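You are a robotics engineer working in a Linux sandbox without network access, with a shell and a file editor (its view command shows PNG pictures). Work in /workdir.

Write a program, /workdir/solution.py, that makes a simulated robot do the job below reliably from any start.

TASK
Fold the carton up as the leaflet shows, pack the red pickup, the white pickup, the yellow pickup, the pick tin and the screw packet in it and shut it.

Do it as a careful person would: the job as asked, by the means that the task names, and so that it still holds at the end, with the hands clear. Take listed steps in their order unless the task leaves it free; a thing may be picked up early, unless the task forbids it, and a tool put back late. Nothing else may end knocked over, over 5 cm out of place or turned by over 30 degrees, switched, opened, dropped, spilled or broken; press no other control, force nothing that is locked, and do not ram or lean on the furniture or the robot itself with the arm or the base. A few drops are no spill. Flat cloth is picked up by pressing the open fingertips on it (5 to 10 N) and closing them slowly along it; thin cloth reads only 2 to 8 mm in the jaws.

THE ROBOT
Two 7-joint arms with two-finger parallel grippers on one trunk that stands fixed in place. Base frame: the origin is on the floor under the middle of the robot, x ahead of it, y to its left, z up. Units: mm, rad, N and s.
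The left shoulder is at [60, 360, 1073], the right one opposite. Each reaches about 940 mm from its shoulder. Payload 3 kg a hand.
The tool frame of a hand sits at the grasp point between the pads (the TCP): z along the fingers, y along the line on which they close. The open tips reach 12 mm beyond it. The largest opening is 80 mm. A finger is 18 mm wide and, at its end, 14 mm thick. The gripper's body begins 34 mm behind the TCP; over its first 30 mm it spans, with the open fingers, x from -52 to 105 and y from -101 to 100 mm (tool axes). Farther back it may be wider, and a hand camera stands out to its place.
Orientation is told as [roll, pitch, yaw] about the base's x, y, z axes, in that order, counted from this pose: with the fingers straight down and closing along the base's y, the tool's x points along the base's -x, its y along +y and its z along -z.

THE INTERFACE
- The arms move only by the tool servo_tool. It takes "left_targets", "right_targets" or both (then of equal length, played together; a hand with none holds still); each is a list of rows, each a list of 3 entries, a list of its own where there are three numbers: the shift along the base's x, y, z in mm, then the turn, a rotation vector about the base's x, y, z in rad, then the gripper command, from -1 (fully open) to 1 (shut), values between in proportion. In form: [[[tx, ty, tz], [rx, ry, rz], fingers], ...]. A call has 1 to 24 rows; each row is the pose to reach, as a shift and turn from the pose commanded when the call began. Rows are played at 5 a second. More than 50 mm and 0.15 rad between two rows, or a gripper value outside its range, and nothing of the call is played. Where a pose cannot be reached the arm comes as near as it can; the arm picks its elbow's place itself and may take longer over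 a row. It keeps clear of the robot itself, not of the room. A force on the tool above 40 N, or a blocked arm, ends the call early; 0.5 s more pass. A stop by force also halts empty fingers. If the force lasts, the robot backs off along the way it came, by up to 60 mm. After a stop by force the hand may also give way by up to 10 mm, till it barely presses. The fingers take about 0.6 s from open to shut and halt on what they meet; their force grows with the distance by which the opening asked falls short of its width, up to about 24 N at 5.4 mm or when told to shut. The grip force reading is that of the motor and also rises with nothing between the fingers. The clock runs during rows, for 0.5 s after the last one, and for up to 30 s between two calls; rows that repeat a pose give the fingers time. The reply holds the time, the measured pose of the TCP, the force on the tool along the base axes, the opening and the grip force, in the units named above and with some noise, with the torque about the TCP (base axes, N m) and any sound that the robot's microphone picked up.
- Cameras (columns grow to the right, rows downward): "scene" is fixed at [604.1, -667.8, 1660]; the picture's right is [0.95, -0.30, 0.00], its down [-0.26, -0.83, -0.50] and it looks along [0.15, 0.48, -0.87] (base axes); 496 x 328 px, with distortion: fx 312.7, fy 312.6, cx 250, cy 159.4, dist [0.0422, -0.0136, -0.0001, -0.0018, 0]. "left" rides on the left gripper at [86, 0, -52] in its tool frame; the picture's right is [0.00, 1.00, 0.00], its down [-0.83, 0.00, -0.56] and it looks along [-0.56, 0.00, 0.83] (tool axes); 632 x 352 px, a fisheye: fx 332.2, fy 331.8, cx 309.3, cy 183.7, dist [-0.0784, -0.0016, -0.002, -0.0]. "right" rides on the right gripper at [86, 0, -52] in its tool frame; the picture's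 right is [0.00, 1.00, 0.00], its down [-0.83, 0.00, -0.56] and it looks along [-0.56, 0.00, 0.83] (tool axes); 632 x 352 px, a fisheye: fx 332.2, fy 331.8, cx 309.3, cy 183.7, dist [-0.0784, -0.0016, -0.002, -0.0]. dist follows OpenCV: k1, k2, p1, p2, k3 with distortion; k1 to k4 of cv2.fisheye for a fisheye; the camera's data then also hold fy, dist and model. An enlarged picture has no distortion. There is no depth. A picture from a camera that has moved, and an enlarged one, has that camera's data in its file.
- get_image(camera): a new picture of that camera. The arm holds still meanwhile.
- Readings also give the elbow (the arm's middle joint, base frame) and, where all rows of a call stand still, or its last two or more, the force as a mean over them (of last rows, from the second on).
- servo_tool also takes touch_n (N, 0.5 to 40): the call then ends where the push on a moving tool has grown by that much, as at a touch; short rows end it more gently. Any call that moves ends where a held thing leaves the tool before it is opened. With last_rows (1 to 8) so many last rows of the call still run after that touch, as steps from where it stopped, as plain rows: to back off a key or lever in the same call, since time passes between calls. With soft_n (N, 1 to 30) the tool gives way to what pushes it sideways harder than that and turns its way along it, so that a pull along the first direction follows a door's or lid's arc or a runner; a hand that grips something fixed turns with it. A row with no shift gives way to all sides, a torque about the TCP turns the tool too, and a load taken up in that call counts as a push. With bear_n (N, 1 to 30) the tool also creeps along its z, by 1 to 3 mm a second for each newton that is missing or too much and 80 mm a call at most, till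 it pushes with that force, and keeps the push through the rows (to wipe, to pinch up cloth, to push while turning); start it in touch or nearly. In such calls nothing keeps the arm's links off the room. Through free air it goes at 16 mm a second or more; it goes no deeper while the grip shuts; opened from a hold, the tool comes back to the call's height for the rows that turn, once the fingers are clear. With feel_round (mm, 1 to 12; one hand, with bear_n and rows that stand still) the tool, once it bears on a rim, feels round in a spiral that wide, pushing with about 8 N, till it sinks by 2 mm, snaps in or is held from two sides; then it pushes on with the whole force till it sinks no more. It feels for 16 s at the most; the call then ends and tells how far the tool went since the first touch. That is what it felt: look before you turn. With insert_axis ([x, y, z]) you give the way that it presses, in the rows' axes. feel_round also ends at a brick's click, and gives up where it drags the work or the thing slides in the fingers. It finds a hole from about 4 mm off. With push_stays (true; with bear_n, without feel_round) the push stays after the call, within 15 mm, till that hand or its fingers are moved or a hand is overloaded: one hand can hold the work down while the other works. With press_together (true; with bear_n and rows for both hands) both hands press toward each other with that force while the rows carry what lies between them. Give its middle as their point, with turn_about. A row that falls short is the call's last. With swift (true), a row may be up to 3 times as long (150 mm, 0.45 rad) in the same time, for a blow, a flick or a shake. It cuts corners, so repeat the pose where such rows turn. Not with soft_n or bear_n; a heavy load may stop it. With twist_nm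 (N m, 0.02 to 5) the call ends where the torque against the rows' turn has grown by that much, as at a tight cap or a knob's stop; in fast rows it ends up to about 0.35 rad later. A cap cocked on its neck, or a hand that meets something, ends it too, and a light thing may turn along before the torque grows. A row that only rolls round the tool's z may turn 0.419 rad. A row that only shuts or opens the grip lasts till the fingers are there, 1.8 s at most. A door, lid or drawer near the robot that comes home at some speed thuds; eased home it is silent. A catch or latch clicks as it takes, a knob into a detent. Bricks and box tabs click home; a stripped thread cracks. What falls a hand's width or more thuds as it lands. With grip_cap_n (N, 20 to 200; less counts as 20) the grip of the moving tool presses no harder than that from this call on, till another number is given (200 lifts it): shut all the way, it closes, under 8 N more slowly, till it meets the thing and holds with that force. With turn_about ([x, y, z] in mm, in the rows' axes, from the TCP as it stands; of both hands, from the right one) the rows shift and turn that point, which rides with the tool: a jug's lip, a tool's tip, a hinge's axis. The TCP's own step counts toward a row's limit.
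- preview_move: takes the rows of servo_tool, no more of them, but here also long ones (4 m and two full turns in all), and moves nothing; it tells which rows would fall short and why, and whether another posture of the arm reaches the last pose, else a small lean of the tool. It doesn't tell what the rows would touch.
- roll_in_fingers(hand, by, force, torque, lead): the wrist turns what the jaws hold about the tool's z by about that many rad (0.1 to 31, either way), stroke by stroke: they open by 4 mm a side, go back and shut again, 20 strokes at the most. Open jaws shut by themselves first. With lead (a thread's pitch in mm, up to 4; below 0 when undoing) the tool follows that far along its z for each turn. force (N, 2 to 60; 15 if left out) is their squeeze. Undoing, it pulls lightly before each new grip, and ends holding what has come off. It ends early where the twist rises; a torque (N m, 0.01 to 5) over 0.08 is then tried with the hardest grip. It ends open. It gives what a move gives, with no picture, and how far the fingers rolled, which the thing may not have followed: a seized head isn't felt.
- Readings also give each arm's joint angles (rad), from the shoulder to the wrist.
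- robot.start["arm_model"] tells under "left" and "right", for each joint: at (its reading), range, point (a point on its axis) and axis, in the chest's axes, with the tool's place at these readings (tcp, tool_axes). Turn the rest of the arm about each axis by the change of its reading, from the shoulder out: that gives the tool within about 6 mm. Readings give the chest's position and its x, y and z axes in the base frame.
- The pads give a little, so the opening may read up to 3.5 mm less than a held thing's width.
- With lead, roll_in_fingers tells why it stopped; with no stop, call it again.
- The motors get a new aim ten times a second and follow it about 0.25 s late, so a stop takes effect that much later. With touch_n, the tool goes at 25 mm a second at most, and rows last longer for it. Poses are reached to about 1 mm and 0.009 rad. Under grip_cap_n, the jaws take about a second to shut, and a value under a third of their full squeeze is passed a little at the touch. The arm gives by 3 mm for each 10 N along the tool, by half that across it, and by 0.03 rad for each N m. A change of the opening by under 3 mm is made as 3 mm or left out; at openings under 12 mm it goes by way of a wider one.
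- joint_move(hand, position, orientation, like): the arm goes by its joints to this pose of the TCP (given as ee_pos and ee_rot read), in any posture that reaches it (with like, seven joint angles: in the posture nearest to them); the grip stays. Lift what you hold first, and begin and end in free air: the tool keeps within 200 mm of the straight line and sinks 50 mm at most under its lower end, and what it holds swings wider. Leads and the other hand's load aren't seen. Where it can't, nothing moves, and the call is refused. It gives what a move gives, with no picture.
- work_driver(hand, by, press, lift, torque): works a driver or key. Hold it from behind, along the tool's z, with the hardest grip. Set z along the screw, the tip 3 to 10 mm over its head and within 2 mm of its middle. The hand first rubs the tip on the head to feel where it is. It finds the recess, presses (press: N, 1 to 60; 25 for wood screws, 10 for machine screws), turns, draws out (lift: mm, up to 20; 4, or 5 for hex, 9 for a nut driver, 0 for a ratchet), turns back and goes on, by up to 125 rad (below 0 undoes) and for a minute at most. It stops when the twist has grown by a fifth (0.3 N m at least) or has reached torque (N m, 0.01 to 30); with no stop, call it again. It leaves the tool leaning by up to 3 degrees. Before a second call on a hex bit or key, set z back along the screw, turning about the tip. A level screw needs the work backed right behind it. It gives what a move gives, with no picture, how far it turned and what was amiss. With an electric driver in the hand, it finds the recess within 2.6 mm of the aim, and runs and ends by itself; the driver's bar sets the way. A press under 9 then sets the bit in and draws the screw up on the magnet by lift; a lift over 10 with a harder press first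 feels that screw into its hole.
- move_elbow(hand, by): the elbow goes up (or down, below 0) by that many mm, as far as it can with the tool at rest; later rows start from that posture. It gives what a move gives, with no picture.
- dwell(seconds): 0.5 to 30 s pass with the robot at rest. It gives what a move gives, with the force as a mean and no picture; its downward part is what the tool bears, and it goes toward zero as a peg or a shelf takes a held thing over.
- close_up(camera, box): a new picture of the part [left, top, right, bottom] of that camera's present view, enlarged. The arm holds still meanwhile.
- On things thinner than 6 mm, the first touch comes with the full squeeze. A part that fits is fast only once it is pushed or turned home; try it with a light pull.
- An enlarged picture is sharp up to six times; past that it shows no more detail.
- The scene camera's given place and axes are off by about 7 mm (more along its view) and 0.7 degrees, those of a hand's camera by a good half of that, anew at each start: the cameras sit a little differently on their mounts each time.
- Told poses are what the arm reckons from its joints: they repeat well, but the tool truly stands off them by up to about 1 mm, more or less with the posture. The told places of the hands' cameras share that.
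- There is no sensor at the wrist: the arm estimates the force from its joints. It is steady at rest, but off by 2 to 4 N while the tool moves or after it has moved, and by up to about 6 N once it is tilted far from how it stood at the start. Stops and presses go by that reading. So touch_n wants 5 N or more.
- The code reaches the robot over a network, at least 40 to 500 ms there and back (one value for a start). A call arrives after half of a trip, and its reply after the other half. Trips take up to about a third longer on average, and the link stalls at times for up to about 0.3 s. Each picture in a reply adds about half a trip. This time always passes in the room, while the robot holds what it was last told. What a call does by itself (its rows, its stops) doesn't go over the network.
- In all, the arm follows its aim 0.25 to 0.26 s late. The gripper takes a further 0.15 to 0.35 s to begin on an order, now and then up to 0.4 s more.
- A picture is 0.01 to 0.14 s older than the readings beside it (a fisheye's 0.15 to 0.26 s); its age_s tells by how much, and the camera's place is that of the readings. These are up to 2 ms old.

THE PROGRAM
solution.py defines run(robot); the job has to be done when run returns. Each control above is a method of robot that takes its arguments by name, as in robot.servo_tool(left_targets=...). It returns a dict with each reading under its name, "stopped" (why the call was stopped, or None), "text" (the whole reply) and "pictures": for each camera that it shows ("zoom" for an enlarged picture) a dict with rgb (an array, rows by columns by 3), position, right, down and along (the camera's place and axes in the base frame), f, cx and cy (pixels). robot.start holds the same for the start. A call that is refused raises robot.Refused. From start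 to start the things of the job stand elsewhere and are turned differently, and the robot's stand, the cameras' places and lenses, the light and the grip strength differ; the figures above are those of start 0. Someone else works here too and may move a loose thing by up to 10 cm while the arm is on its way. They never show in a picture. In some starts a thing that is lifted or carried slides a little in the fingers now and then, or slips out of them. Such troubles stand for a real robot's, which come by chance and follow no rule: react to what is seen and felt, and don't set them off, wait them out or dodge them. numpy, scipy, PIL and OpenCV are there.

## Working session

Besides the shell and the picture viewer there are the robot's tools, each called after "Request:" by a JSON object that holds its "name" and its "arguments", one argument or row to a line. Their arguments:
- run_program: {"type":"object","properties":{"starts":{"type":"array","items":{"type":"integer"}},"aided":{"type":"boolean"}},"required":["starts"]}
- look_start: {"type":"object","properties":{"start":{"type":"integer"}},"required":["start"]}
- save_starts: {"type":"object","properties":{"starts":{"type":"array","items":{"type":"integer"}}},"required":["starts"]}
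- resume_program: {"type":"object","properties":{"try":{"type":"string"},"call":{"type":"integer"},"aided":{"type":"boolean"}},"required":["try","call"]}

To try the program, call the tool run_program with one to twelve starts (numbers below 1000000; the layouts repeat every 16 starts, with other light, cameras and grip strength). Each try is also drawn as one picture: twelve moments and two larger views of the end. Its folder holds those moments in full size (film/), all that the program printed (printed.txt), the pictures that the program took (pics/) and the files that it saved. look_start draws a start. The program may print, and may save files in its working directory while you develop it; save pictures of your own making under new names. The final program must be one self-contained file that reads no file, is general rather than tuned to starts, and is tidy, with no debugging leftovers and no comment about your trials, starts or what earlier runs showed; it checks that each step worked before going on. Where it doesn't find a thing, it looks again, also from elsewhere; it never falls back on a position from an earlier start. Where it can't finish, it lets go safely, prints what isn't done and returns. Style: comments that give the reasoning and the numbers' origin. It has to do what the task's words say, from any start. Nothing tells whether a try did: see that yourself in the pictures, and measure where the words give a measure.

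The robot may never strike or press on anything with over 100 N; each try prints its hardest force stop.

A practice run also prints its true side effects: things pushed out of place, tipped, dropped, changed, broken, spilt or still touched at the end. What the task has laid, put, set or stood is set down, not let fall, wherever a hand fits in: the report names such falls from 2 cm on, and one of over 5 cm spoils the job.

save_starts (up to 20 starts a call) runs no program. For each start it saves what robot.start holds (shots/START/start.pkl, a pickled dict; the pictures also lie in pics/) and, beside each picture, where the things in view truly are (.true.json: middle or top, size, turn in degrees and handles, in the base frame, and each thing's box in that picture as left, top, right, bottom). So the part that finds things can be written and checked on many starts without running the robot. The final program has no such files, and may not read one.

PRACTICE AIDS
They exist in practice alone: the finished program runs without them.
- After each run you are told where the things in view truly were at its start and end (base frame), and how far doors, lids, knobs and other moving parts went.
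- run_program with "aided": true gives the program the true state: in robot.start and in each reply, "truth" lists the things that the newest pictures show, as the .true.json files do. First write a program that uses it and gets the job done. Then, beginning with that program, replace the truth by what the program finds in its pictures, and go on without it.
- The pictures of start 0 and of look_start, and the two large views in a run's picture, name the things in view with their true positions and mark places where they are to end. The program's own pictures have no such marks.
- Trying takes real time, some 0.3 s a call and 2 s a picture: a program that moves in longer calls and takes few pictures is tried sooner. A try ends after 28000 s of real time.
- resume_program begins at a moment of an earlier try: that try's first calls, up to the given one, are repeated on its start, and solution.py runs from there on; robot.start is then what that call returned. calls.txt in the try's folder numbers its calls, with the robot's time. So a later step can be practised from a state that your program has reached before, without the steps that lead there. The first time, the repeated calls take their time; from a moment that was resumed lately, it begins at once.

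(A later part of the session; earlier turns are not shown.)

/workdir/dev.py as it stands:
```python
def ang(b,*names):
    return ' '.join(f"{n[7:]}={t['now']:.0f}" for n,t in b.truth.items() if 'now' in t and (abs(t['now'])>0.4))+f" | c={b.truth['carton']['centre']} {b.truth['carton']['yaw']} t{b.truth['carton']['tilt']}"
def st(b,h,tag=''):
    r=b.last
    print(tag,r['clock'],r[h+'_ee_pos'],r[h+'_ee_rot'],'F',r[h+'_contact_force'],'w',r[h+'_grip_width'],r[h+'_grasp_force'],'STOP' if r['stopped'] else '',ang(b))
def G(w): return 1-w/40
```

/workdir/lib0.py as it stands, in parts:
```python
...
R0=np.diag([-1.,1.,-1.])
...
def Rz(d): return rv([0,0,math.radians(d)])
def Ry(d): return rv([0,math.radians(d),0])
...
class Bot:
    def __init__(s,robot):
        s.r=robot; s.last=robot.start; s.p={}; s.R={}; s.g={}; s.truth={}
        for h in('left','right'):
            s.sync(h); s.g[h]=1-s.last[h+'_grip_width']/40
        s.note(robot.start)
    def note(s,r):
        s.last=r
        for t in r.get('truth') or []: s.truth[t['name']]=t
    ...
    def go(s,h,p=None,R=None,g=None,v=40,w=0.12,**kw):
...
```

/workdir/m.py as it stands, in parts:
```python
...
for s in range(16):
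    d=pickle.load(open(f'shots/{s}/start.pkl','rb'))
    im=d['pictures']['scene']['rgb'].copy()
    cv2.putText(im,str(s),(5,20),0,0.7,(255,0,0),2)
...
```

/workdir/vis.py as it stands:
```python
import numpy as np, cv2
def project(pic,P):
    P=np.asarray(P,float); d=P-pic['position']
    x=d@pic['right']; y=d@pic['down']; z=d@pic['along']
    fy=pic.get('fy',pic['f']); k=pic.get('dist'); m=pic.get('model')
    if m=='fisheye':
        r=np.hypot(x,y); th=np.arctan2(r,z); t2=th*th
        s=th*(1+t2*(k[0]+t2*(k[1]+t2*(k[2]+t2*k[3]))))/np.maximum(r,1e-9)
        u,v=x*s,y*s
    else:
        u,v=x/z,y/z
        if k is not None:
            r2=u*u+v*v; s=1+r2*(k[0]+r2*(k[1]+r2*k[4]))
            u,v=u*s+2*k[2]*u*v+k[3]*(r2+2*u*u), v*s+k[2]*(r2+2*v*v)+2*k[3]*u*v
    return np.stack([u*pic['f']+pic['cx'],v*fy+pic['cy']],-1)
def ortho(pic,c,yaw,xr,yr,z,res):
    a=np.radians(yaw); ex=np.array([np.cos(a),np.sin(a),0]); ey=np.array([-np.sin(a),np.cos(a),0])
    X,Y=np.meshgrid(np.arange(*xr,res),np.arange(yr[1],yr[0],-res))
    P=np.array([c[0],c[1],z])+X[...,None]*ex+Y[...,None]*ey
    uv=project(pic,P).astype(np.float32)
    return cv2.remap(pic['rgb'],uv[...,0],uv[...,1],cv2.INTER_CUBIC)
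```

Request:
{"name": "run_program", "arguments": {
  "starts": [14],
  "aided": true
}}

```text
start 14: the program crashed; ended at 21 s after 18 calls; force stops 0; side effects: px box is still touched; picture: runs/006_start14/film.png
truly, at the start (base frame, mm): carton middle [752.0, -220.0, 741.0], turned -179.0 degrees; red pickup middle [594.0, 105.0, 758.0], turned 90.0 degrees; carton inside top [752.0, -222.0, 743.0], turned -179.0 degrees; white pickup middle [653.0, 109.0, 758.0], turned 81.0 degrees; yellow pickup middle [711.0, 113.0, 758.0], turned 88.0 degrees; pick tin middle [782.0, 62.0, 757.0], turned 96.0 degrees; screw packet middle [787.0, 142.0, 757.0], turned 80.0 degrees; carton right side middle [641.0, -223.0, 741.0], turned to 0.0 degrees (shut 90.0, open 0.0); grey t-shirt middle [715.0, 356.0, 781.0], its own corners (two of the hem, then the upper outer ends) [[579.0, 400.0, 742.0], [715.0, 374.0, 741.0], [629.0, 279.0, 743.0], [645.0, 434.0, 741.0]], the middle of its top edge [854.0, 347.0, 749.0], 13% lying open; carton right back ear middle [644.0, -333.0, 741.0], turned to 0.0 degrees (shut 90.0, open 0.0); carton right front ear middle [638.0, -110.0, 741.0], turned to -0.0 degrees (shut 90.0, open 0.0); packing board middle [700.0, 108.0, 744.0], turned 86.0 degrees; carton back wall middle [755.0, -331.0, 741.0], turned to -0.0 degrees (shut 90.0, open 0.0); carton right lid wing middle [657.0, -443.0, 741.0], turned to 0.0 degrees (shut 90.0, open 0.0); carton front wall middle [749.0, -109.0, 741.0], turned to -0.0 degrees (shut 90.0, open 0.0); carton wall top middle [749.0, -81.0, 741.0], turned to -0.0 degrees (shut 90.0, open 0.0)
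truly, at the end (base frame, mm): carton middle [755.0, -220.0, 741.0], turned -179.0 degrees; red pickup middle [594.0, 105.0, 758.0], turned 90.0 degrees; carton inside top [755.0, -222.0, 743.0], turned -179.0 degrees; white pickup middle [653.0, 109.0, 758.0], turned 81.0 degrees; yellow pickup middle [711.0, 113.0, 758.0], turned 88.0 degrees; pick tin middle [782.0, 62.0, 757.0], turned 96.0 degrees; screw packet middle [787.0, 142.0, 757.0], turned 80.0 degrees; carton right side middle [643.0, -223.0, 742.0], turned to 0.3 degrees (shut 90.0, open 0.0); carton right back ear middle [646.0, -333.0, 742.0], turned to 0.1 degrees (shut 90.0, open 0.0); carton right front ear middle [641.0, -110.0, 742.0], turned to 0.1 degrees (shut 90.0, open 0.0); carton back wall middle [757.0, -331.0, 741.0], turned to 0.0 degrees (shut 90.0, open 0.0); carton front wall middle [752.0, -109.0, 742.0], turned to 0.0 degrees (shut 90.0, open 0.0); carton wall top middle [751.0, -81.0, 742.0], turned to -0.0 degrees (shut 90.0, open 0.0); carton inner wall middle [751.0, -53.0, 742.0], turned to -0.0 degrees (shut 90.0, open 0.0); carton left side middle [866.0, -217.0, 742.0], turned to 0.0 degrees (shut 90.0, open 0.0); carton right lid wing middle [659.0, -443.0, 742.0], turned to 0.0 degrees (shut 90.0, open 0.0)
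truly, parts that move: carton right side turns from 90 (shut) to 0 (open) degrees: 0 at the start, 0 to 0.3 on the way, 0.3 at the end; carton right back ear turns from 90 (shut) to 0 (open) degrees: 0 at the start, 0 to 0.1 on the way, 0.1 at the end; carton right front ear turns from 90 (shut) to 0 (open) degrees: -0 at the start, -0 to 0.1 on the way, 0.1 at the end; carton back wall turns from 90 (shut) to 0 (open) degrees: -0 at the start, -0 to -0 on the way, 0 at the end; carton right lid wing turns from 90 (shut) to 0 (open) degrees: 0 at the start, 0 to 0 on the way, 0 at the end; carton front wall turns from 90 (shut) to 0 (open) degrees: -0 at the start, -0 to -0 on the way, 0 at the end; carton wall top turns from 90 (shut) to 0 (open) degrees: -0 at the start, -0 to -0 on the way, -0 at the end; carton inner wall turns from 90 (shut) to 0 (open) degrees: 0 at the start, 0 to 0 on the way, -0 at the end
above 5.6 [644.0, -222.4, 762.0] [-0.037, -0.002, 1.598] F [0.2, 0.0, -0.6] w 61.9 0.0   | c=[752.0, -220.0, 741.0] -179.0 t0
touch 7.8 [643.7, -222.5, 754.0] [-0.037, -0.002, 1.598] F [1.4, 1.2, 1.4] w 61.9 0.1 STOP  | c=[752.0, -220.0, 741.0] -179.0 t0
stopped in row 7 (right hand): the force on the tool changed by as much as was asked; the commanded pose now lies on the row's line, as far along as the tool got
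rest 9.6 [643.8, -222.5, 754.0] [-0.037, -0.002, 1.598] F [1.1, 1.3, 1.5] w 61.9 0.0   | c=[752.0, -220.0, 741.0] -179.0 t0
press 10.7 [643.9, -222.5, 753.9] [-0.037, -0.002, 1.598] F [-1.2, 0.5, 7.6] w 61.9 0.1   | c=[752.0, -220.0, 741.0] -179.0 t0
close 13.3 [644.3, -222.5, 754.1] [-0.04, 0.0, 1.599] F [-1.2, -0.3, 6.8] w 54.0 0.1   | c=[755.0, -220.0, 741.0] -179.0 t0
rot5 15.0 [645.9, -222.3, 756.4] [0.042, -0.002, 1.6] F [0.1, 2.4, 3.5] w 54.0 0.0   | c=[755.0, -220.0, 741.0] -179.0 t0
rot10 16.4 [647.0, -222.2, 760.2] [0.136, 0.002, 1.597] F [-0.2, -1.3, 6.1] w 53.8 0.1   | c=[755.0, -220.0, 741.0] -179.0 t0
rot15 17.8 [648.8, -222.0, 763.1] [0.215, 0.002, 1.599] F [-0.5, 1.6, 8.0] w 53.8 0.1   | c=[755.0, -220.0, 741.0] -179.0 t0
rot20 19.2 [650.6, -221.9, 766.6] [0.307, 0.0, 1.597] F [0.9, 1.1, 3.9] w 54.0 0.2   | c=[755.0, -220.0, 741.0] -179.0 t0
rot25 20.5 [652.8, -222.1, 769.3] [0.391, 0.002, 1.598] F [0.0, -1.0, 7.4] w 53.8 0.1   | c=[755.0, -220.0, 741.0] -179.0 t0
Traceback (most recent call last):
  File "solution.py", line 81, in run
    r=robot.close_up(camera='right',box=[150,150,480,352]); b.note(r);st(b,h)
                                                                      ~~^^^^^
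  File "solution.py", line 60, in st
    print(tag,r['clock'],r[h+'_ee_pos'],r[h+'_ee_rot'],'F',r[h+'_contact_force'],'w',r[h+'_grip_width'],r[h+'_grasp_force'],'STOP' if r['stopped'] else '',ang(b))
              ~^^^^^^^^^
KeyError: 'clock'
```

```bash
cd /workdir; cat > mont.py <<'E'
import sys,glob,numpy as np,cv2
from PIL import Image
def mont(files,cols=3,out='v/a.png',scale=1):
    ims=[np.array(Image.open(f).convert('RGB')) for f in files]
    H=max(i.shape[0] for i in ims); W=max(i.shape[1] for i in ims)
    o=[]
    for f,i in zip(files,ims):
        z=np.zeros((H,W,3),np.uint8); z[:i.shape[0],:i.shape[1]]=i; cv2.putText(z,f.split('/')[-1][:-4],(4,14),0,.5,(255,0,0),1); o.append(z)
    cols=min(cols,len(o))
    while len(o)%cols: o.append(o[0]*0)
    m=np.vstack([np.hstack(o[i:i+cols]) for i in range(0,len(o),cols)])
    if scale!=1: m=cv2.resize(m,None,fx=scale,fy=scale,interpolation=cv2.INTER_AREA)
    Image.fromarray(m).save(out)
if __name__=='__main__':
    run=sys.argv[1] if len(sys.argv)>1 and sys.argv[1]!='-' else sorted(glob.glob('runs/*'))[-1]
    if not run.startswith('runs'): run=glob.glob(f'runs/{int(run):03d}_*')[0]
    pat=sys.argv[2] if len(sys.argv)>2 else '*'
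    fs=[f for f in sorted(glob.glob(f'{run}/pics/{pat}.png')) if '/000_' not in f]
    if len(sys.argv)>3: fs=eval('fs['+sys.argv[3]+']')
    print(run,len(fs)); mont(fs,cols=int(sys.argv[4]) if len(sys.argv)>4 else (2 if len(fs)<5 else 3),scale=float(sys.argv[5]) if len(sys.argv)>5 else (1 if len(fs)<5 else .8))
E
python3 mont.py
```

```text
runs/006_start14 4
```

View /workdir/v/a.png

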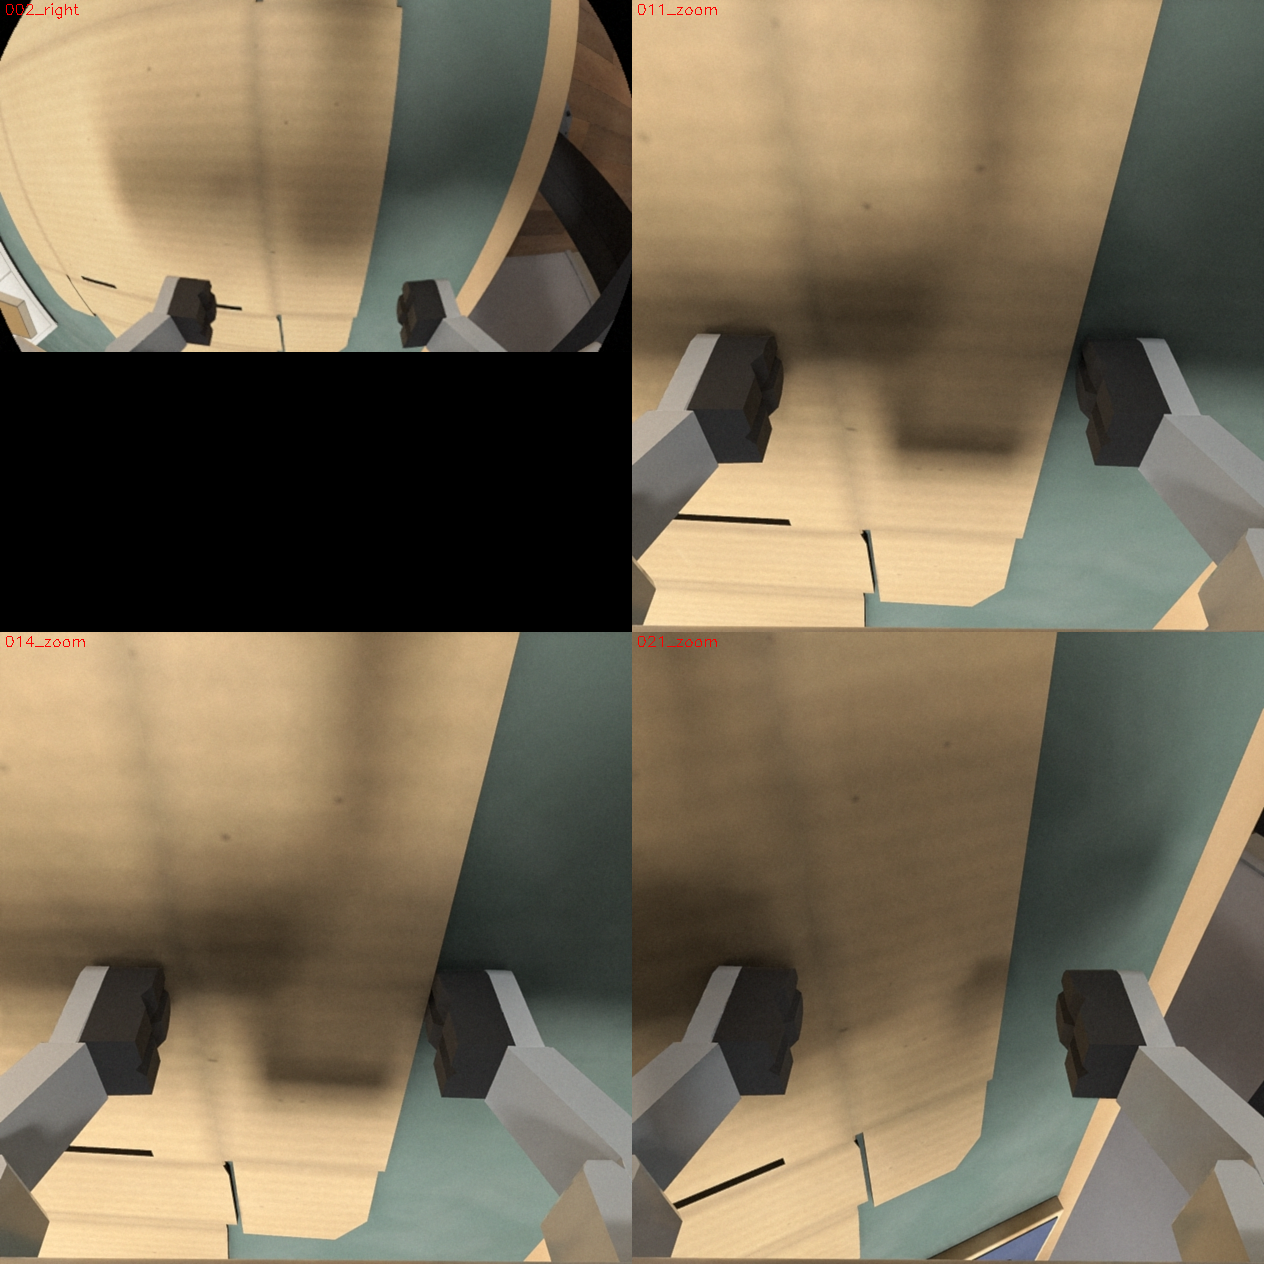

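```bash
cd /workdir; cat > m2.py <<'E'
import pickle, json, numpy as np, cv2
from vis import *
from PIL import Image
o=[]
for s in range(16):
    d=pickle.load(open(f'shots/{s}/start.pkl','rb'))
    im=ortho(d['pictures']['scene'],[0,0],90,(-800,500),(-1150,-450),741,3.5)[::-1,::-1].copy()
    # picture: right=-y, up=+x
    for x in range(500,1150,100):
        v=int((1150-x)/3.5); cv2.line(im,(0,v),(400,v),(255,255,255),1) if x in(600,900) else None
    for y in (0,-400): u=int((500-y)/3.5); cv2.line(im,(u,0),(u,200),(255,255,255),1)
    cv2.putText(im,str(s),(5,20),0,0.7,(255,0,0),2)
    o.append(im)
Image.fromarray(np.vstack([np.hstack(o[i*4:i*4+4]) for i in range(4)])).save('v/a.png')
E
python3 m2.py
```

```text
(no output)
```

View /workdir/v/a.png

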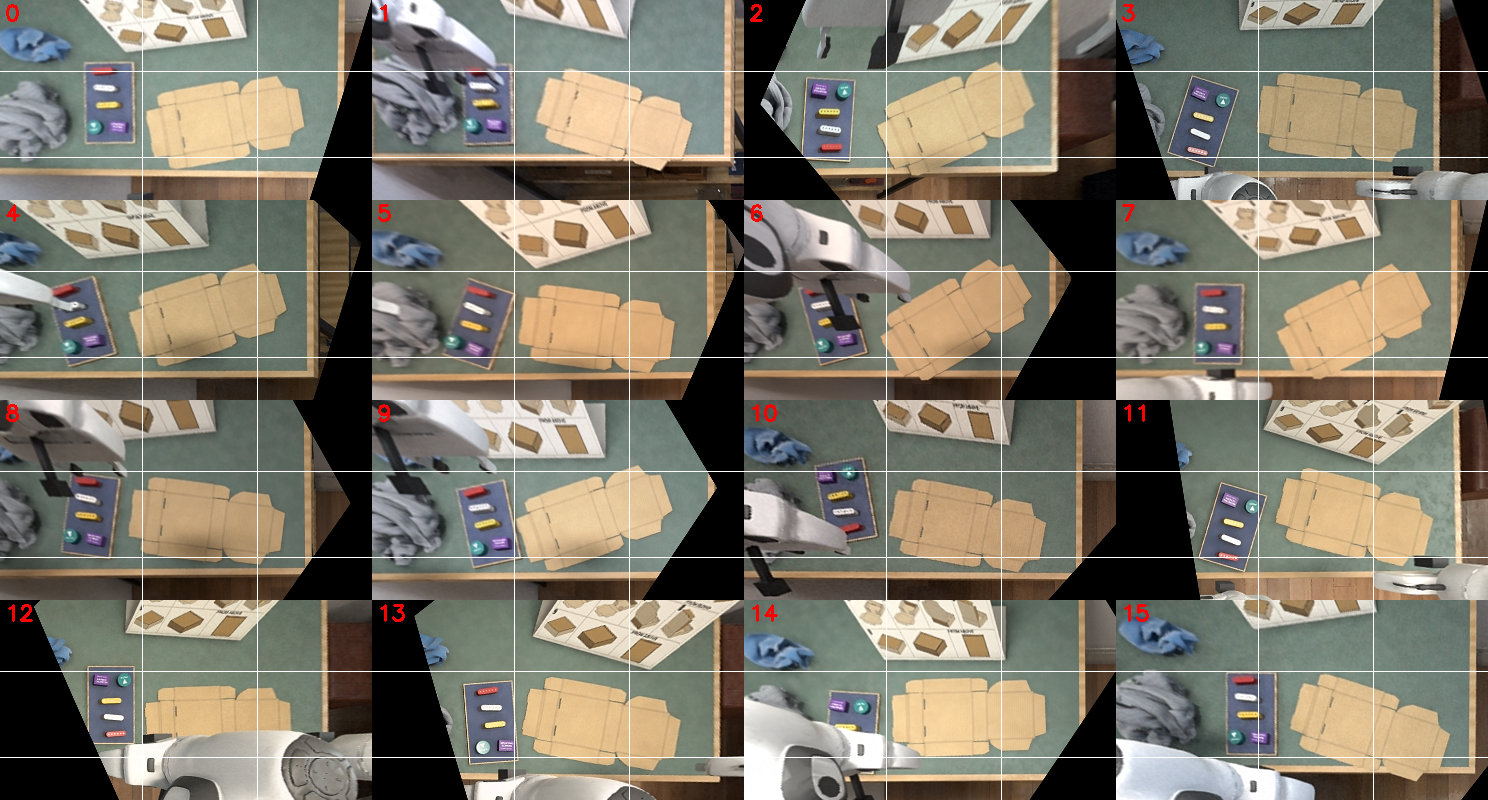

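```bash
cd /workdir; cat > kin.py <<'E'
import pickle, numpy as np, math
from lib0 import *
class Kin:
    def __init__(s,m,chest=(0,0,1073)):
        s.q0=np.array(m['at']); s.rng=np.array(m['range']); s.pt=np.array(m['point'])+chest; a=np.array(m['axis']); s.ax=a/np.linalg.norm(a,axis=1)[:,None]
        s.tcp=np.array(m['tcp'])+chest; s.Rt=np.array(m['tool_axes']).T
        s.K=[np.array([[0,-a[2],a[1]],[a[2],0,-a[0]],[-a[1],a[0],0]]) for a in s.ax]
    def fk(s,q):
        R=np.eye(3); t=np.zeros(3); P=[];A=[]
        for i in range(7):
            P.append(R@s.pt[i]+t); A.append(R@s.ax[i]); d=q[i]-s.q0[i]
            Q=np.eye(3)+math.sin(d)*s.K[i]+(1-math.cos(d))*s.K[i]@s.K[i]
            t=t+R@(s.pt[i]-Q@s.pt[i]); R=R@Q
        return R@s.tcp+t,R@s.Rt,np.array(P),np.array(A)
    def ik(s,p,R,q=None,n=80):
        q=s.q0.copy() if q is None else np.array(q,float)
        for _ in range(n):
            x,Q,P,A=s.fk(q); E=R@Q.T
            e=np.r_[p-x,300*Rot.from_matrix(E).as_rotvec()]
            if np.linalg.norm(e)<.3: break
            J=np.vstack([np.cross(A,x-P).T,300*A.T])
            dq=J.T@np.linalg.solve(J@J.T+100*np.eye(6),e); dq*=min(1,.3/np.abs(dq).max())
            q=np.clip(q+dq,s.rng[:,0]+.02,s.rng[:,1]-.02)
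        return q,np.linalg.norm(e)
d=pickle.load(open('/workdir/shots/0/start.pkl','rb'))
KL=Kin(d['arm_model']['left']); KR=Kin(d['arm_model']['right'])
if __name__=='__main__':
    for tilt in (0,15,30,45,60):
        out=[]
        for az in (-45,):
          dv=np.array([math.cos(math.radians(az)),math.sin(math.radians(az)),0])
          R=Rz(az)@Ry(-tilt)@R0
          best=0;q=None
          for r in range(700,1000,10):
            q,e=KL.ik(np.array([60,360,755.])+r*dv,R,q)
            if e<1: best=r; qq=q
          print(tilt,best,qq.round(2))
E
python3 kin.py; python3 -c "
import json,numpy as np
for s in range(16):
    T={t['name']:t for c in ['scene','left','right'] for t in json.load(open(f'shots/{s}/pics/000_{c}.true.json'))['things']}
    c=np.array(T['carton']['centre']); print(s,c[:2],round(np.hypot(c[0]-60,c[1]-360)),round(np.hypot(680-60,c[1]-360)),[round(np.hypot(T[n]['centre'][0]-60,T[n]['centre'][1]+360)) for n in ('red pickup','pick tin','screw packet')],[round(np.hypot(T[n]['centre'][0]-60,T[n]['centre'][1]-360)) for n in ('red pickup','pick tin','screw packet')])
"
```

```text
0 800 [ 0.76  1.47  0.09  0.47 -0.09  1.2   0.02]
15 840 [ 0.69  1.41  0.24  0.68 -0.29  0.81  0.09]
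30 870 [ 0.7   1.45  0.19  0.71 -0.29  0.48  0.11]
45 890 [ 0.78  1.65  0.    0.47 -0.    0.24  0.  ]
60 880 [ 0.79  1.66  0.    0.59 -0.   -0.16  0.  ]
0 [ 710. -218.] 870 848 [955, 811, 766] [860, 672, 703]
1 [ 738. -274.] 928 887 [937, 793, 748] [853, 664, 699]
2 [ 692. -173.] 827 818 [786, 901, 954] [572, 764, 753]
3 [ 742. -175.] 867 819 [813, 888, 953] [574, 762, 768]
4 [ 731. -166.] 853 813 [967, 808, 772] [772, 589, 633]
5 [ 711. -220.] 872 849 [886, 802, 732] [814, 624, 626]
6 [ 697. -191.] 842 829 [953, 793, 759] [776, 596, 642]
7 [ 696. -274.] 898 887 [910, 782, 729] [791, 600, 628]
8 [ 721. -164.] 844 812 [936, 827, 765] [806, 614, 627]
9 [ 722. -211.] 874 843 [897, 735, 701] [798, 622, 672]
10 [ 724. -227.] 886 854 [777, 943, 970] [689, 867, 832]
11 [ 758. -253.] 929 872 [733, 825, 885] [598, 790, 785]
12 [ 715. -216.] 872 846 [767, 912, 952] [673, 861, 837]
13 [ 736. -213.] 886 844 [907, 760, 717] [809, 624, 663]
14 [ 752. -220.] 903 849 [708, 836, 883] [592, 781, 759]
15 [ 699. -320.] 933 920 [859, 713, 668] [840, 656, 696]
```

```bash
cd /workdir; sed -i 's/        s.last=r$/        if "clock" in r: s.last=r/' lib0.py; cat lib0.py vis.py dev.py > solution.py; cat >> solution.py <<'E'
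def run(robot):
    b=Bot(robot); h='right'
    c=np.array([752,-220,740.]); C=Rz(1.4)
    W=lambda x,y,z: c+C@np.array([x,y,z])
    R=C@Ry(-1.2)@Rz(90)@R0
    b.go(h,W(-104,0,60),R,G(68)); 
    b.go(h,W(-104,0,22)); b.go(h); st(b,h,'above')
    r=b.go(h,W(-104,0,14),v=2); st(b,h,'touch')
    r=b.go(h,W(-104,0,8.5),v=2); st(b,h,'press')
    r=b.go(h,g=G(60)); b.go(h); st(b,h,'close')
    w=60
    piv=W(-104+30+13.6,0,3)
    p0=b.p[h].copy(); R1=b.R[h].copy()
    for a,w in ((3,60),(6,57),(10,57),(15,54),(20,51),(25,48),(30,45)):
        Q=C@Ry(a)@C.T
        b.go(h,piv+Q@(p0+[0,0,6]+C@np.array([(60-w)/2,0,0])-piv)-[0,0,6],Q@R1,G(w),w=0.02); st(b,h,f'rot{a}')
    r=robot.close_up(camera='right',box=[150,150,480,352]); b.note(r);st(b,h)
E
```

```text
(no output)
```

Request:
{"name": "run_program", "arguments": {
  "starts": [14],
  "aided": true
}}

```text
start 14: the program ran to its end; ended at 22 s after 15 calls; force stops 0; side effects: px box is still touched; picture: runs/007_start14/film.png
truly, at the start (base frame, mm): carton middle [752.0, -220.0, 741.0], turned -179.0 degrees; red pickup middle [594.0, 105.0, 758.0], turned 90.0 degrees; carton inside top [752.0, -222.0, 743.0], turned -179.0 degrees; white pickup middle [653.0, 109.0, 758.0], turned 81.0 degrees; yellow pickup middle [711.0, 113.0, 758.0], turned 88.0 degrees; pick tin middle [782.0, 62.0, 757.0], turned 96.0 degrees; screw packet middle [787.0, 142.0, 757.0], turned 80.0 degrees; carton right side middle [641.0, -223.0, 741.0], turned to 0.0 degrees (shut 90.0, open 0.0); grey t-shirt middle [715.0, 356.0, 781.0], its own corners (two of the hem, then the upper outer ends) [[579.0, 400.0, 742.0], [715.0, 374.0, 741.0], [629.0, 279.0, 743.0], [645.0, 434.0, 741.0]], the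 middle of its top edge [854.0, 347.0, 749.0], 13% lying open; carton right back ear middle [644.0, -333.0, 741.0], turned to 0.0 degrees (shut 90.0, open 0.0); carton right front ear middle [638.0, -110.0, 741.0], turned to -0.0 degrees (shut 90.0, open 0.0); packing board middle [700.0, 108.0, 744.0], turned 86.0 degrees; carton back wall middle [755.0, -331.0, 741.0], turned to -0.0 degrees (shut 90.0, open 0.0); carton right lid wing middle [657.0, -443.0, 741.0], turned to 0.0 degrees (shut 90.0, open 0.0); carton front wall middle [749.0, -109.0, 741.0], turned to -0.0 degrees (shut 90.0, open 0.0); carton wall top middle [749.0, -81.0, 741.0], turned to -0.0 degrees (shut 90.0, open 0.0)
truly, at the end (base frame, mm): carton middle [755.0, -219.0, 741.0], turned -178.0 degrees; red pickup middle [594.0, 105.0, 758.0], turned 90.0 degrees; carton inside top [755.0, -221.0, 743.0], turned -178.0 degrees; white pickup middle [653.0, 109.0, 758.0], turned 81.0 degrees; yellow pickup middle [711.0, 113.0, 758.0], turned 88.0 degrees; pick tin middle [782.0, 62.0, 757.0], turned 96.0 degrees; screw packet middle [787.0, 142.0, 757.0], turned 80.0 degrees; carton right side middle [644.0, -222.0, 742.0], turned to 0.7 degrees (shut 90.0, open 0.0); carton right back ear middle [647.0, -332.0, 742.0], turned to 0.1 degrees (shut 90.0, open 0.0); carton right front ear middle [641.0, -109.0, 742.0], turned to 0.1 degrees (shut 90.0, open 0.0); carton back wall middle [758.0, -330.0, 741.0], turned to 0.0 degrees (shut 90.0, open 0.0); carton front wall middle [752.0, -108.0, 742.0], turned to 0.0 degrees (shut 90.0, open 0.0); carton wall top middle [752.0, -80.0, 742.0], turned to -0.0 degrees (shut 90.0, open 0.0); carton inner wall middle [751.0, -52.0, 742.0], turned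 to -0.0 degrees (shut 90.0, open 0.0); carton left side middle [866.0, -216.0, 742.0], turned to 0.1 degrees (shut 90.0, open 0.0); carton right lid wing middle [660.0, -442.0, 742.0], turned to 0.0 degrees (shut 90.0, open 0.0)
truly, parts that move: carton right side turns from 90 (shut) to 0 (open) degrees: 0 at the start, 0 to 0.7 on the way, 0.7 at the end; carton right back ear turns from 90 (shut) to 0 (open) degrees: 0 at the start, 0 to 0.1 on the way, 0.1 at the end; carton right front ear turns from 90 (shut) to 0 (open) degrees: -0 at the start, -0 to 0.1 on the way, 0.1 at the end; carton back wall turns from 90 (shut) to 0 (open) degrees: -0 at the start, -0 to 0.1 on the way, 0 at the end; carton right lid wing turns from 90 (shut) to 0 (open) degrees: 0 at the start, 0 to 0 on the way, 0 at the end; carton front wall turns from 90 (shut) to 0 (open) degrees: -0 at the start, -0 to -0 on the way, 0 at the end; carton wall top turns from 90 (shut) to 0 (open) degrees: -0 at the start, -0 to -0 on the way, -0 at the end; carton inner wall turns from 90 (shut) to 0 (open) degrees: 0 at the start, 0 to 0 on the way, -0 at the end
above 5.5 [648.3, -222.5, 762.3] [-0.017, 0.0, 1.599] F [-1.1, 0.3, -0.1] w 67.9 0.1   | c=[752.0, -220.0, 741.0] -179.0 t0
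touch 7.0 [648.4, -222.8, 754.6] [-0.019, 0.0, 1.599] F [-0.4, -0.3, 1.1] w 67.9 0.2   | c=[752.0, -220.0, 741.0] -179.0 t0
press 8.3 [648.7, -222.5, 753.8] [-0.033, 0.002, 1.597] F [-2.6, -3.3, 12.2] w 67.7 0.1   | c=[752.0, -220.0, 741.0] -179.0 t0
close 10.6 [649.2, -222.1, 753.8] [-0.035, 0.001, 1.595] F [-0.9, -0.6, 11.6] w 59.5 0.0   | c=[756.0, -220.0, 741.0] -179.0 t0
rot3 11.9 [650.0, -222.3, 755.8] [0.018, -0.003, 1.593] F [-1.1, -3.0, 9.9] w 59.5 0.1  right side=1 | c=[756.0, -220.0, 741.0] -179.0 t0
rot6 13.2 [651.8, -222.0, 757.3] [0.07, -0.002, 1.592] F [-4.6, -0.4, 10.3] w 56.2 0.1  right side=1 | c=[755.0, -219.0, 741.0] -179.0 t0
rot10 14.8 [653.3, -222.0, 760.0] [0.14, -0.002, 1.593] F [-2.6, 0.6, 10.7] w 56.2 0.2  right side=1 | c=[756.0, -219.0, 741.0] -179.0 t0
rot15 16.6 [656.2, -221.7, 762.8] [0.225, -0.002, 1.591] F [-3.5, -0.2, 11.5] w 52.3 0.1  right side=1 | c=[755.0, -219.0, 741.0] -179.0 t0
rot20 18.3 [659.5, -221.1, 766.0] [0.314, 0.002, 1.592] F [-5.5, -1.4, 12.2] w 52.3 0.0  right side=1 | c=[756.0, -219.0, 741.0] -179.0 t0
rot25 20.0 [662.9, -221.2, 768.0] [0.405, 0.004, 1.597] F [-4.9, 1.7, 13.1] w 47.3 0.0  right side=1 | c=[755.0, -219.0, 741.0] -179.0 t0
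rot30 21.8 [666.9, -221.0, 770.0] [0.496, -0.004, 1.597] F [-0.8, 0.4, 10.9] w 43.4 0.1  right side=1 | c=[755.0, -219.0, 741.0] -178.0 t0
 21.8 [666.9, -221.0, 770.0] [0.496, -0.004, 1.597] F [-0.8, 0.4, 10.9] w 43.4 0.1  right side=1 | c=[755.0, -219.0, 741.0] -178.0 t0
```

```bash
cd /workdir; cat lib0.py vis.py dev.py > solution.py; cat >> solution.py <<'E'
def run(robot):
    b=Bot(robot); h='right'
    P=np.array([600,-580,800.])
    b.go(h,P+[0,0,50],R0,1)
    for ax,angs in ((Ry,(0,5,10,20,30,45,-10,-20,-30)),(Rx,(5,10,20,28))):
        for a in angs:
            R=ax(a)@R0
            b.go(h,P-[0,0,30],R)
            s=abs(math.sin(math.radians(a))); c=math.cos(math.radians(a))
            z=740+11.7*c+(7 if ax is Ry else 13.6)*s
            r=b.go(h,[600,-580,z-3],v=5)
            p=r[h+'_ee_pos']; rot=r[h+'_ee_rot']
            print(ax.__name__,a,'z',round(p[2]-740,1),np.degrees(rot).round(1),r[h+'_contact_force'])
            b.go(h,P-[0,0,30])
    b.go(h,P,R0)
    b.go(h,[721,-200,800]); b.go(h,[721,-200,750],v=10); st(b,h,'press')
    for k in range(3):
        b.go(h,b.p[h]+[-15,0,0],v=3); st(b,h,'drag')
    r=robot.dwell(seconds=1); b.note(r); st(b,h,'rest')
E
```

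```text
(no output)
```

Request:
{"name": "run_program", "arguments": {
  "starts": [8],
  "aided": true
}}

```text
start 8: the program ran to its end; ended at 73 s after 47 calls; force stops 3, the hardest at 40 N; side effects: none; picture: runs/008_start8/film.png
truly, at the start (base frame, mm): carton middle [721.0, -164.0, 741.0], turned 173.0 degrees; red pickup middle [840.0, 157.0, 758.0], turned -94.0 degrees; carton inside top [720.0, -166.0, 743.0], turned 173.0 degrees; white pickup middle [781.0, 157.0, 758.0], turned -103.0 degrees; yellow pickup middle [723.0, 157.0, 758.0], turned -96.0 degrees; pick tin middle [656.0, 213.0, 757.0], turned -88.0 degrees; screw packet middle [645.0, 133.0, 757.0], turned -104.0 degrees; carton right side middle [610.0, -150.0, 741.0], turned to 0.0 degrees (shut 90.0, open 0.0); grey t-shirt middle [715.0, 456.0, 781.0], its own corners (two of the hem, then the upper outer ends) [[579.0, 500.0, 742.0], [715.0, 474.0, 741.0], [629.0, 379.0, 743.0], [645.0, 534.0, 741.0]], the middle of its top edge [854.0, 447.0, 749.0], 13% lying open; carton right back ear middle [596.0, -259.0, 741.0], turned to 0.0 degrees (shut 90.0, open 0.0); carton back wall middle [706.0, -274.0, 741.0], turned to -0.0 degrees (shut 90.0, open 0.0); carton right front ear middle [625.0, -38.0, 741.0], turned to -0.0 degrees (shut 90.0, open 0.0); carton front wall middle [735.0, -54.0, 741.0], turned to -0.0 degrees (shut 90.0, open 0.0); carton wall top middle [739.0, -26.0, 741.0], turned to -0.0 degrees (shut 90.0, open 0.0); carton left side middle [831.0, -178.0, 741.0], turned to 0.0 degrees (shut 90.0, open 0.0); carton inner wall middle [742.0, 1.0, 741.0], turned to -0.0 degrees (shut 90.0, open 0.0)
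truly, at the end (base frame, mm): carton middle [719.0, -164.0, 741.0], turned 173.0 degrees; red pickup middle [840.0, 157.0, 758.0], turned -94.0 degrees; carton inside top [719.0, -166.0, 743.0], turned 173.0 degrees; white pickup middle [781.0, 157.0, 758.0], turned -103.0 degrees; yellow pickup middle [723.0, 157.0, 758.0], turned -96.0 degrees; pick tin middle [656.0, 213.0, 757.0], turned -88.0 degrees; screw packet middle [645.0, 133.0, 757.0], turned -104.0 degrees; carton back wall middle [705.0, -274.0, 741.0], turned to 0.0 degrees (shut 90.0, open 0.0); carton right side middle [609.0, -150.0, 742.0], turned to 0.0 degrees (shut 90.0, open 0.0); carton right back ear middle [595.0, -260.0, 742.0], turned to 0.1 degrees (shut 90.0, open 0.0); carton left side middle [830.0, -178.0, 742.0], turned to 0.1 degrees (shut 90.0, open 0.0); carton front wall middle [734.0, -54.0, 741.0], turned to -0.0 degrees (shut 90.0, open 0.0); carton left back ear middle [815.0, -288.0, 742.0], turned to 0.1 degrees (shut 90.0, open 0.0); carton right front ear middle [624.0, -38.0, 742.0], turned to -0.0 degrees (shut 90.0, open 0.0); carton lid middle [691.0, -380.0, 741.0], turned to -0.0 degrees (shut 90.0, open 0.0); carton wall top middle [737.0, -26.0, 741.0], turned to 0.0 degrees (shut 90.0, open 0.0)
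truly, parts that move: carton right side turns from 90 (shut) to 0 (open) degrees: 0 at the start, 0 to 0 on the way, 0 at the end; carton right back ear turns from 90 (shut) to 0 (open) degrees: 0 at the start, 0 to 0.1 on the way, 0.1 at the end; carton back wall turns from 90 (shut) to 0 (open) degrees: -0 at the start, -0 to -0 on the way, 0 at the end; carton right front ear turns from 90 (shut) to 0 (open) degrees: -0 at the start, -0 to -0 on the way, -0 at the end; carton front wall turns from 90 (shut) to 0 (open) degrees: -0 at the start, -0 to -0 on the way, -0 at the end; carton wall top turns from 90 (shut) to 0 (open) degrees: -0 at the start, -0 to -0 on the way, 0 at the end; carton left side turns from 90 (shut) to 0 (open) degrees: 0 at the start, 0 to 0.1 on the way, 0.1 at the end; carton inner wall turns from 90 (shut) to 0 (open) degrees: -0 at the start, -0 to -0 on the way, -0 at the end
Ry 0 z 12.7 [-0.2 -0.1  0.1] [-1.1, -0.6, 1.9]
Ry 5 z 13.5 [0.  5.  0.1] [0.2, -1.3, 0.6]
Ry 10 z 13.9 [-0.1  9.7  0.1] [-5.2, 0.8, 9.9]
Ry 20 z 15.0 [ 0.1 19.9  0.1] [-4.9, 2.4, 9.1]
Ry 30 z 15.5 [-0.3 29.9 -0.2] [-6.7, 1.8, 13.8]
Ry 45 z 15.1 [ 0.  45.1 -0.1] [-5.3, 0.9, 12.1]
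Ry -10 z 14.0 [-0.1 -9.9  0.1] [-0.4, -0.3, 7.8]
Ry -20 z 15.1 [ -0.1 -20.3   0.2] [-2.2, 1.7, 13.1]
Ry -30 z 15.3 [ -0.1 -30.2  -0.2] [-1.5, 0.9, 14.2]
Rx 5 z 13.6 [ 4.6 -0.2 -0.1] [-0.8, 0.3, 8.3]
Rx 10 z 14.7 [10.  -0.1  0. ] [-5.0, 1.3, 9.8]
Rx 20 z 16.6 [19.9  0.   0.1] [-4.9, 0.3, 9.5]
Rx 28 z 17.5 [27.9 -0.1  0.2] [-5.8, -0.9, 12.4]
press 65.7 [721.0, -199.7, 755.8] [0.0, 0.001, 0.002] F [0.7, 1.1, 1.5] w 0.0 0.0 STOP  | c=[721.0, -164.0, 741.0] 173.0 t0
drag 67.5 [706.3, -200.0, 755.7] [0.0, 0.001, 0.002] F [1.5, 0.2, -0.3] w 0.0 0.1   | c=[720.0, -164.0, 741.0] 173.0 t0
drag 69.4 [690.9, -199.7, 755.7] [0.0, 0.001, 0.002] F [1.2, 1.1, -1.4] w 0.0 0.1   | c=[720.0, -164.0, 741.0] 173.0 t0
drag 71.2 [675.8, -200.4, 755.7] [0.0, 0.001, 0.002] F [2.1, -0.3, 1.1] w 0.0 0.2   | c=[719.0, -164.0, 741.0] 173.0 t0
rest 73.0 [675.9, -200.4, 755.8] [0.0, 0.001, 0.002] F [2.0, -0.2, 1.2] w 0.0 0.1   | c=[719.0, -164.0, 741.0] 173.0 t0
```

```bash
cd /workdir; cat > lib0.py <<'E'
import json, time, pickle, math
import numpy as np, cv2
from scipy.spatial.transform import Rotation as Rot
R0=np.diag([-1.,1.,-1.])
def rot_of(rpy): return Rot.from_euler('xyz',rpy).as_matrix()@R0
def rpy_of(R): return Rot.from_matrix(R@R0).as_euler('xyz')
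def rv(v): return Rot.from_rotvec(v).as_matrix()
def vr(R): return Rot.from_matrix(R).as_rotvec()
def Rz(d): return rv([0,0,math.radians(d)])
def Ry(d): return rv([0,math.radians(d),0])
def Rx(d): return rv([math.radians(d),0,0])
def sin(d): return math.sin(math.radians(d))
def cos(d): return math.cos(math.radians(d))
def A(*a): return np.array(a,float)
L,Rt='left','right'
class Bot:
    def __init__(s,robot):
        s.r=robot; s.last=robot.start; s.p={}; s.R={}; s.g={}; s.truth={}
        for h in('left','right'):
            s.sync(h); w=s.last[h+'_grip_width']; s.g[h]=1 if w<1 else max(-1,1-w/40)
        s.note(robot.start)
    def note(s,r):
        if "clock" in r: s.last=r
        for t in r.get('truth') or []: s.truth[t['name']]=t
        return r
    def sync(s,h):
        s.p[h]=np.array(s.last[h+'_ee_pos'],float); s.R[h]=rot_of(s.last[h+'_ee_rot'])
    def play(s,paths,v=40,w=0.12,**kw):
        """paths: hand -> list of (p,R,g), equal length"""
        cur={h:(s.p[h],s.R[h],s.g[h]) for h in paths}; rows={h:[] for h in paths}
        for i in range(len(next(iter(paths.values())))):
            nx={}
            for h in paths:
                p,R,g=(list(paths[h][i])+[None,None])[:3]
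                nx[h]=(cur[h][0] if p is None else np.array(p,float),cur[h][1] if R is None else R,cur[h][2] if g is None else g)
            d={h:nx[h][0]-cur[h][0] for h in paths}; a={h:vr(nx[h][1]@cur[h][1].T) for h in paths}
            n=max(1,max(int(np.ceil(max(np.linalg.norm(d[h])/v,np.linalg.norm(a[h])/w)-1e-6)) for h in paths))
            for h in paths: rows[h]+=[(cur[h][0]+d[h]*k/n,rv(a[h]*k/n)@cur[h][1],nx[h][2]) for k in range(1,n+1)]
            cur=nx
        N=len(rows[h]); i=0
        while i<N:
            m=min(24,N-i)
            for h in paths:
                while m>1 and max(np.linalg.norm(vr(R@s.R[h].T)) for p,R,g in rows[h][i:i+m])>2.6: m-=1
            r=s.note(s.r.servo_tool(**{h+'_targets':[[list(p-s.p[h]),list(vr(R@s.R[h].T)),float(g)] for p,R,g in rows[h][i:i+m]] for h in paths},**kw)); i+=m
            for h in paths: s.p[h],s.R[h],s.g[h]=rows[h][i-1]
            if r['stopped']:
                print('   stopped:',r['stopped'][:200])
                for h in paths: s.sync(h)
                return r
            ex=[l for l in r['text'].split('\n') if not l.startswith(('clock','left_','right_','chest','left joints','right joints'))]
            if ex: print('   note:',ex)
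        return r
    def go(s,h,p=None,R=None,g=None,**kw): return s.play({h:[(p,R,g)]},**kw)
    def look(s,c): return s.note(s.r.get_image(camera=c))['pictures'][c]
E
cat > dev.py <<'E'
def ang(b,*names):
    sh=lambda n:''.join(w[0] for w in n.split()[1:]).upper()
    return ' '.join(f"{sh(n)}={t['now']:.0f}" for n,t in b.truth.items() if 'now' in t and (abs(t['now'])>0.4))+f" | c={b.truth['carton']['centre']} {b.truth['carton']['yaw']} t{b.truth['carton']['tilt']}"
def st(b,hs,tag=''):
    r=b.last
    if isinstance(hs,str): hs=[hs]
    print(tag,r['clock'],*[f"{h[0]}{r[h+'_ee_pos']} e{(np.array(r[h+'_ee_pos'])-b.p[h]).round(1).tolist()} F{r[h+'_contact_force']} w{r[h+'_grip_width']}" for h in hs],ang(b) if b.truth else '')
def G(w): return 1-w/40
def frame(b):
    T=b.truth; c=np.array(T['carton']['centre'],float); c[2]=740
    yaw=(T['carton']['yaw']%360)-180
    C=Rz(yaw)
    return c,C,(lambda x,y,z: c+C@np.array([x,y,z],float))
def zoom(b,q,half=200):
    sc=b.r.start['pictures']['scene'] if 'scene' in b.r.start.get('pictures',{}) else SC
    u,v=project(sc,q); k=sc['f']*half/np.linalg.norm(q-sc['position'])
    box=[max(0,u-1.5*k),max(0,v-k),min(496,u+1.5*k),min(328,v+k)]
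    return b.note(b.r.close_up(camera='scene',box=[int(x) for x in box]))
E
cat > mk.sh <<'E'
#!/bin/bash
# usage: mk.sh START < body
cd /workdir; cat lib0.py vis.py dev.py > solution.py
echo "SC=pickle.load(open('/workdir/shots/$1/start.pkl','rb'))['pictures']['scene']" >> solution.py
cat >> solution.py
E
chmod +x mk.sh; ./mk.sh 8 <<'E'
def run(robot):
    b=Bot(robot); h=Rt
    c,C,W=frame(b)
    b.go(h,W(0,-40,60),C@R0,G(70)); b.go(h,W(0,-40,20)); b.go(h,W(0,-40,12.5),v=1.5); st(b,h,'press')
    for k in range(2):
        b.go(h,b.p[h]+[-22,0,0],v=3); st(b,h,'drag')
    b.go(h,b.p[h]+[0,0,60]); st(b,h)
    c,C,W=frame(b)
    b.play({Rt:[(W(152,0,60),C@R0,1)],L:[(W(-152,150,200),C@R0,1)]})
    b.play({Rt:[(W(152,0,20),)],L:[(W(-152,0,20),)]}); st(b,[L,Rt],'above')
    b.play({Rt:[(W(152,0,13),)],L:[(W(-152,0,13),)]},v=2); st(b,[L,Rt],'down')
    zoom(b,c)
    for a in (0,3,6,10,20,30,45,60):
        r=49-2; x=86.5+r*cos(a)+9; z=13+r*sin(a)
        b.play({Rt:[(W(x,0,z),)],L:[(W(-x,0,z),)]},v=2); st(b,[L,Rt],f'a{a}')
    zoom(b,c)
E
```

```text
(no output)
```

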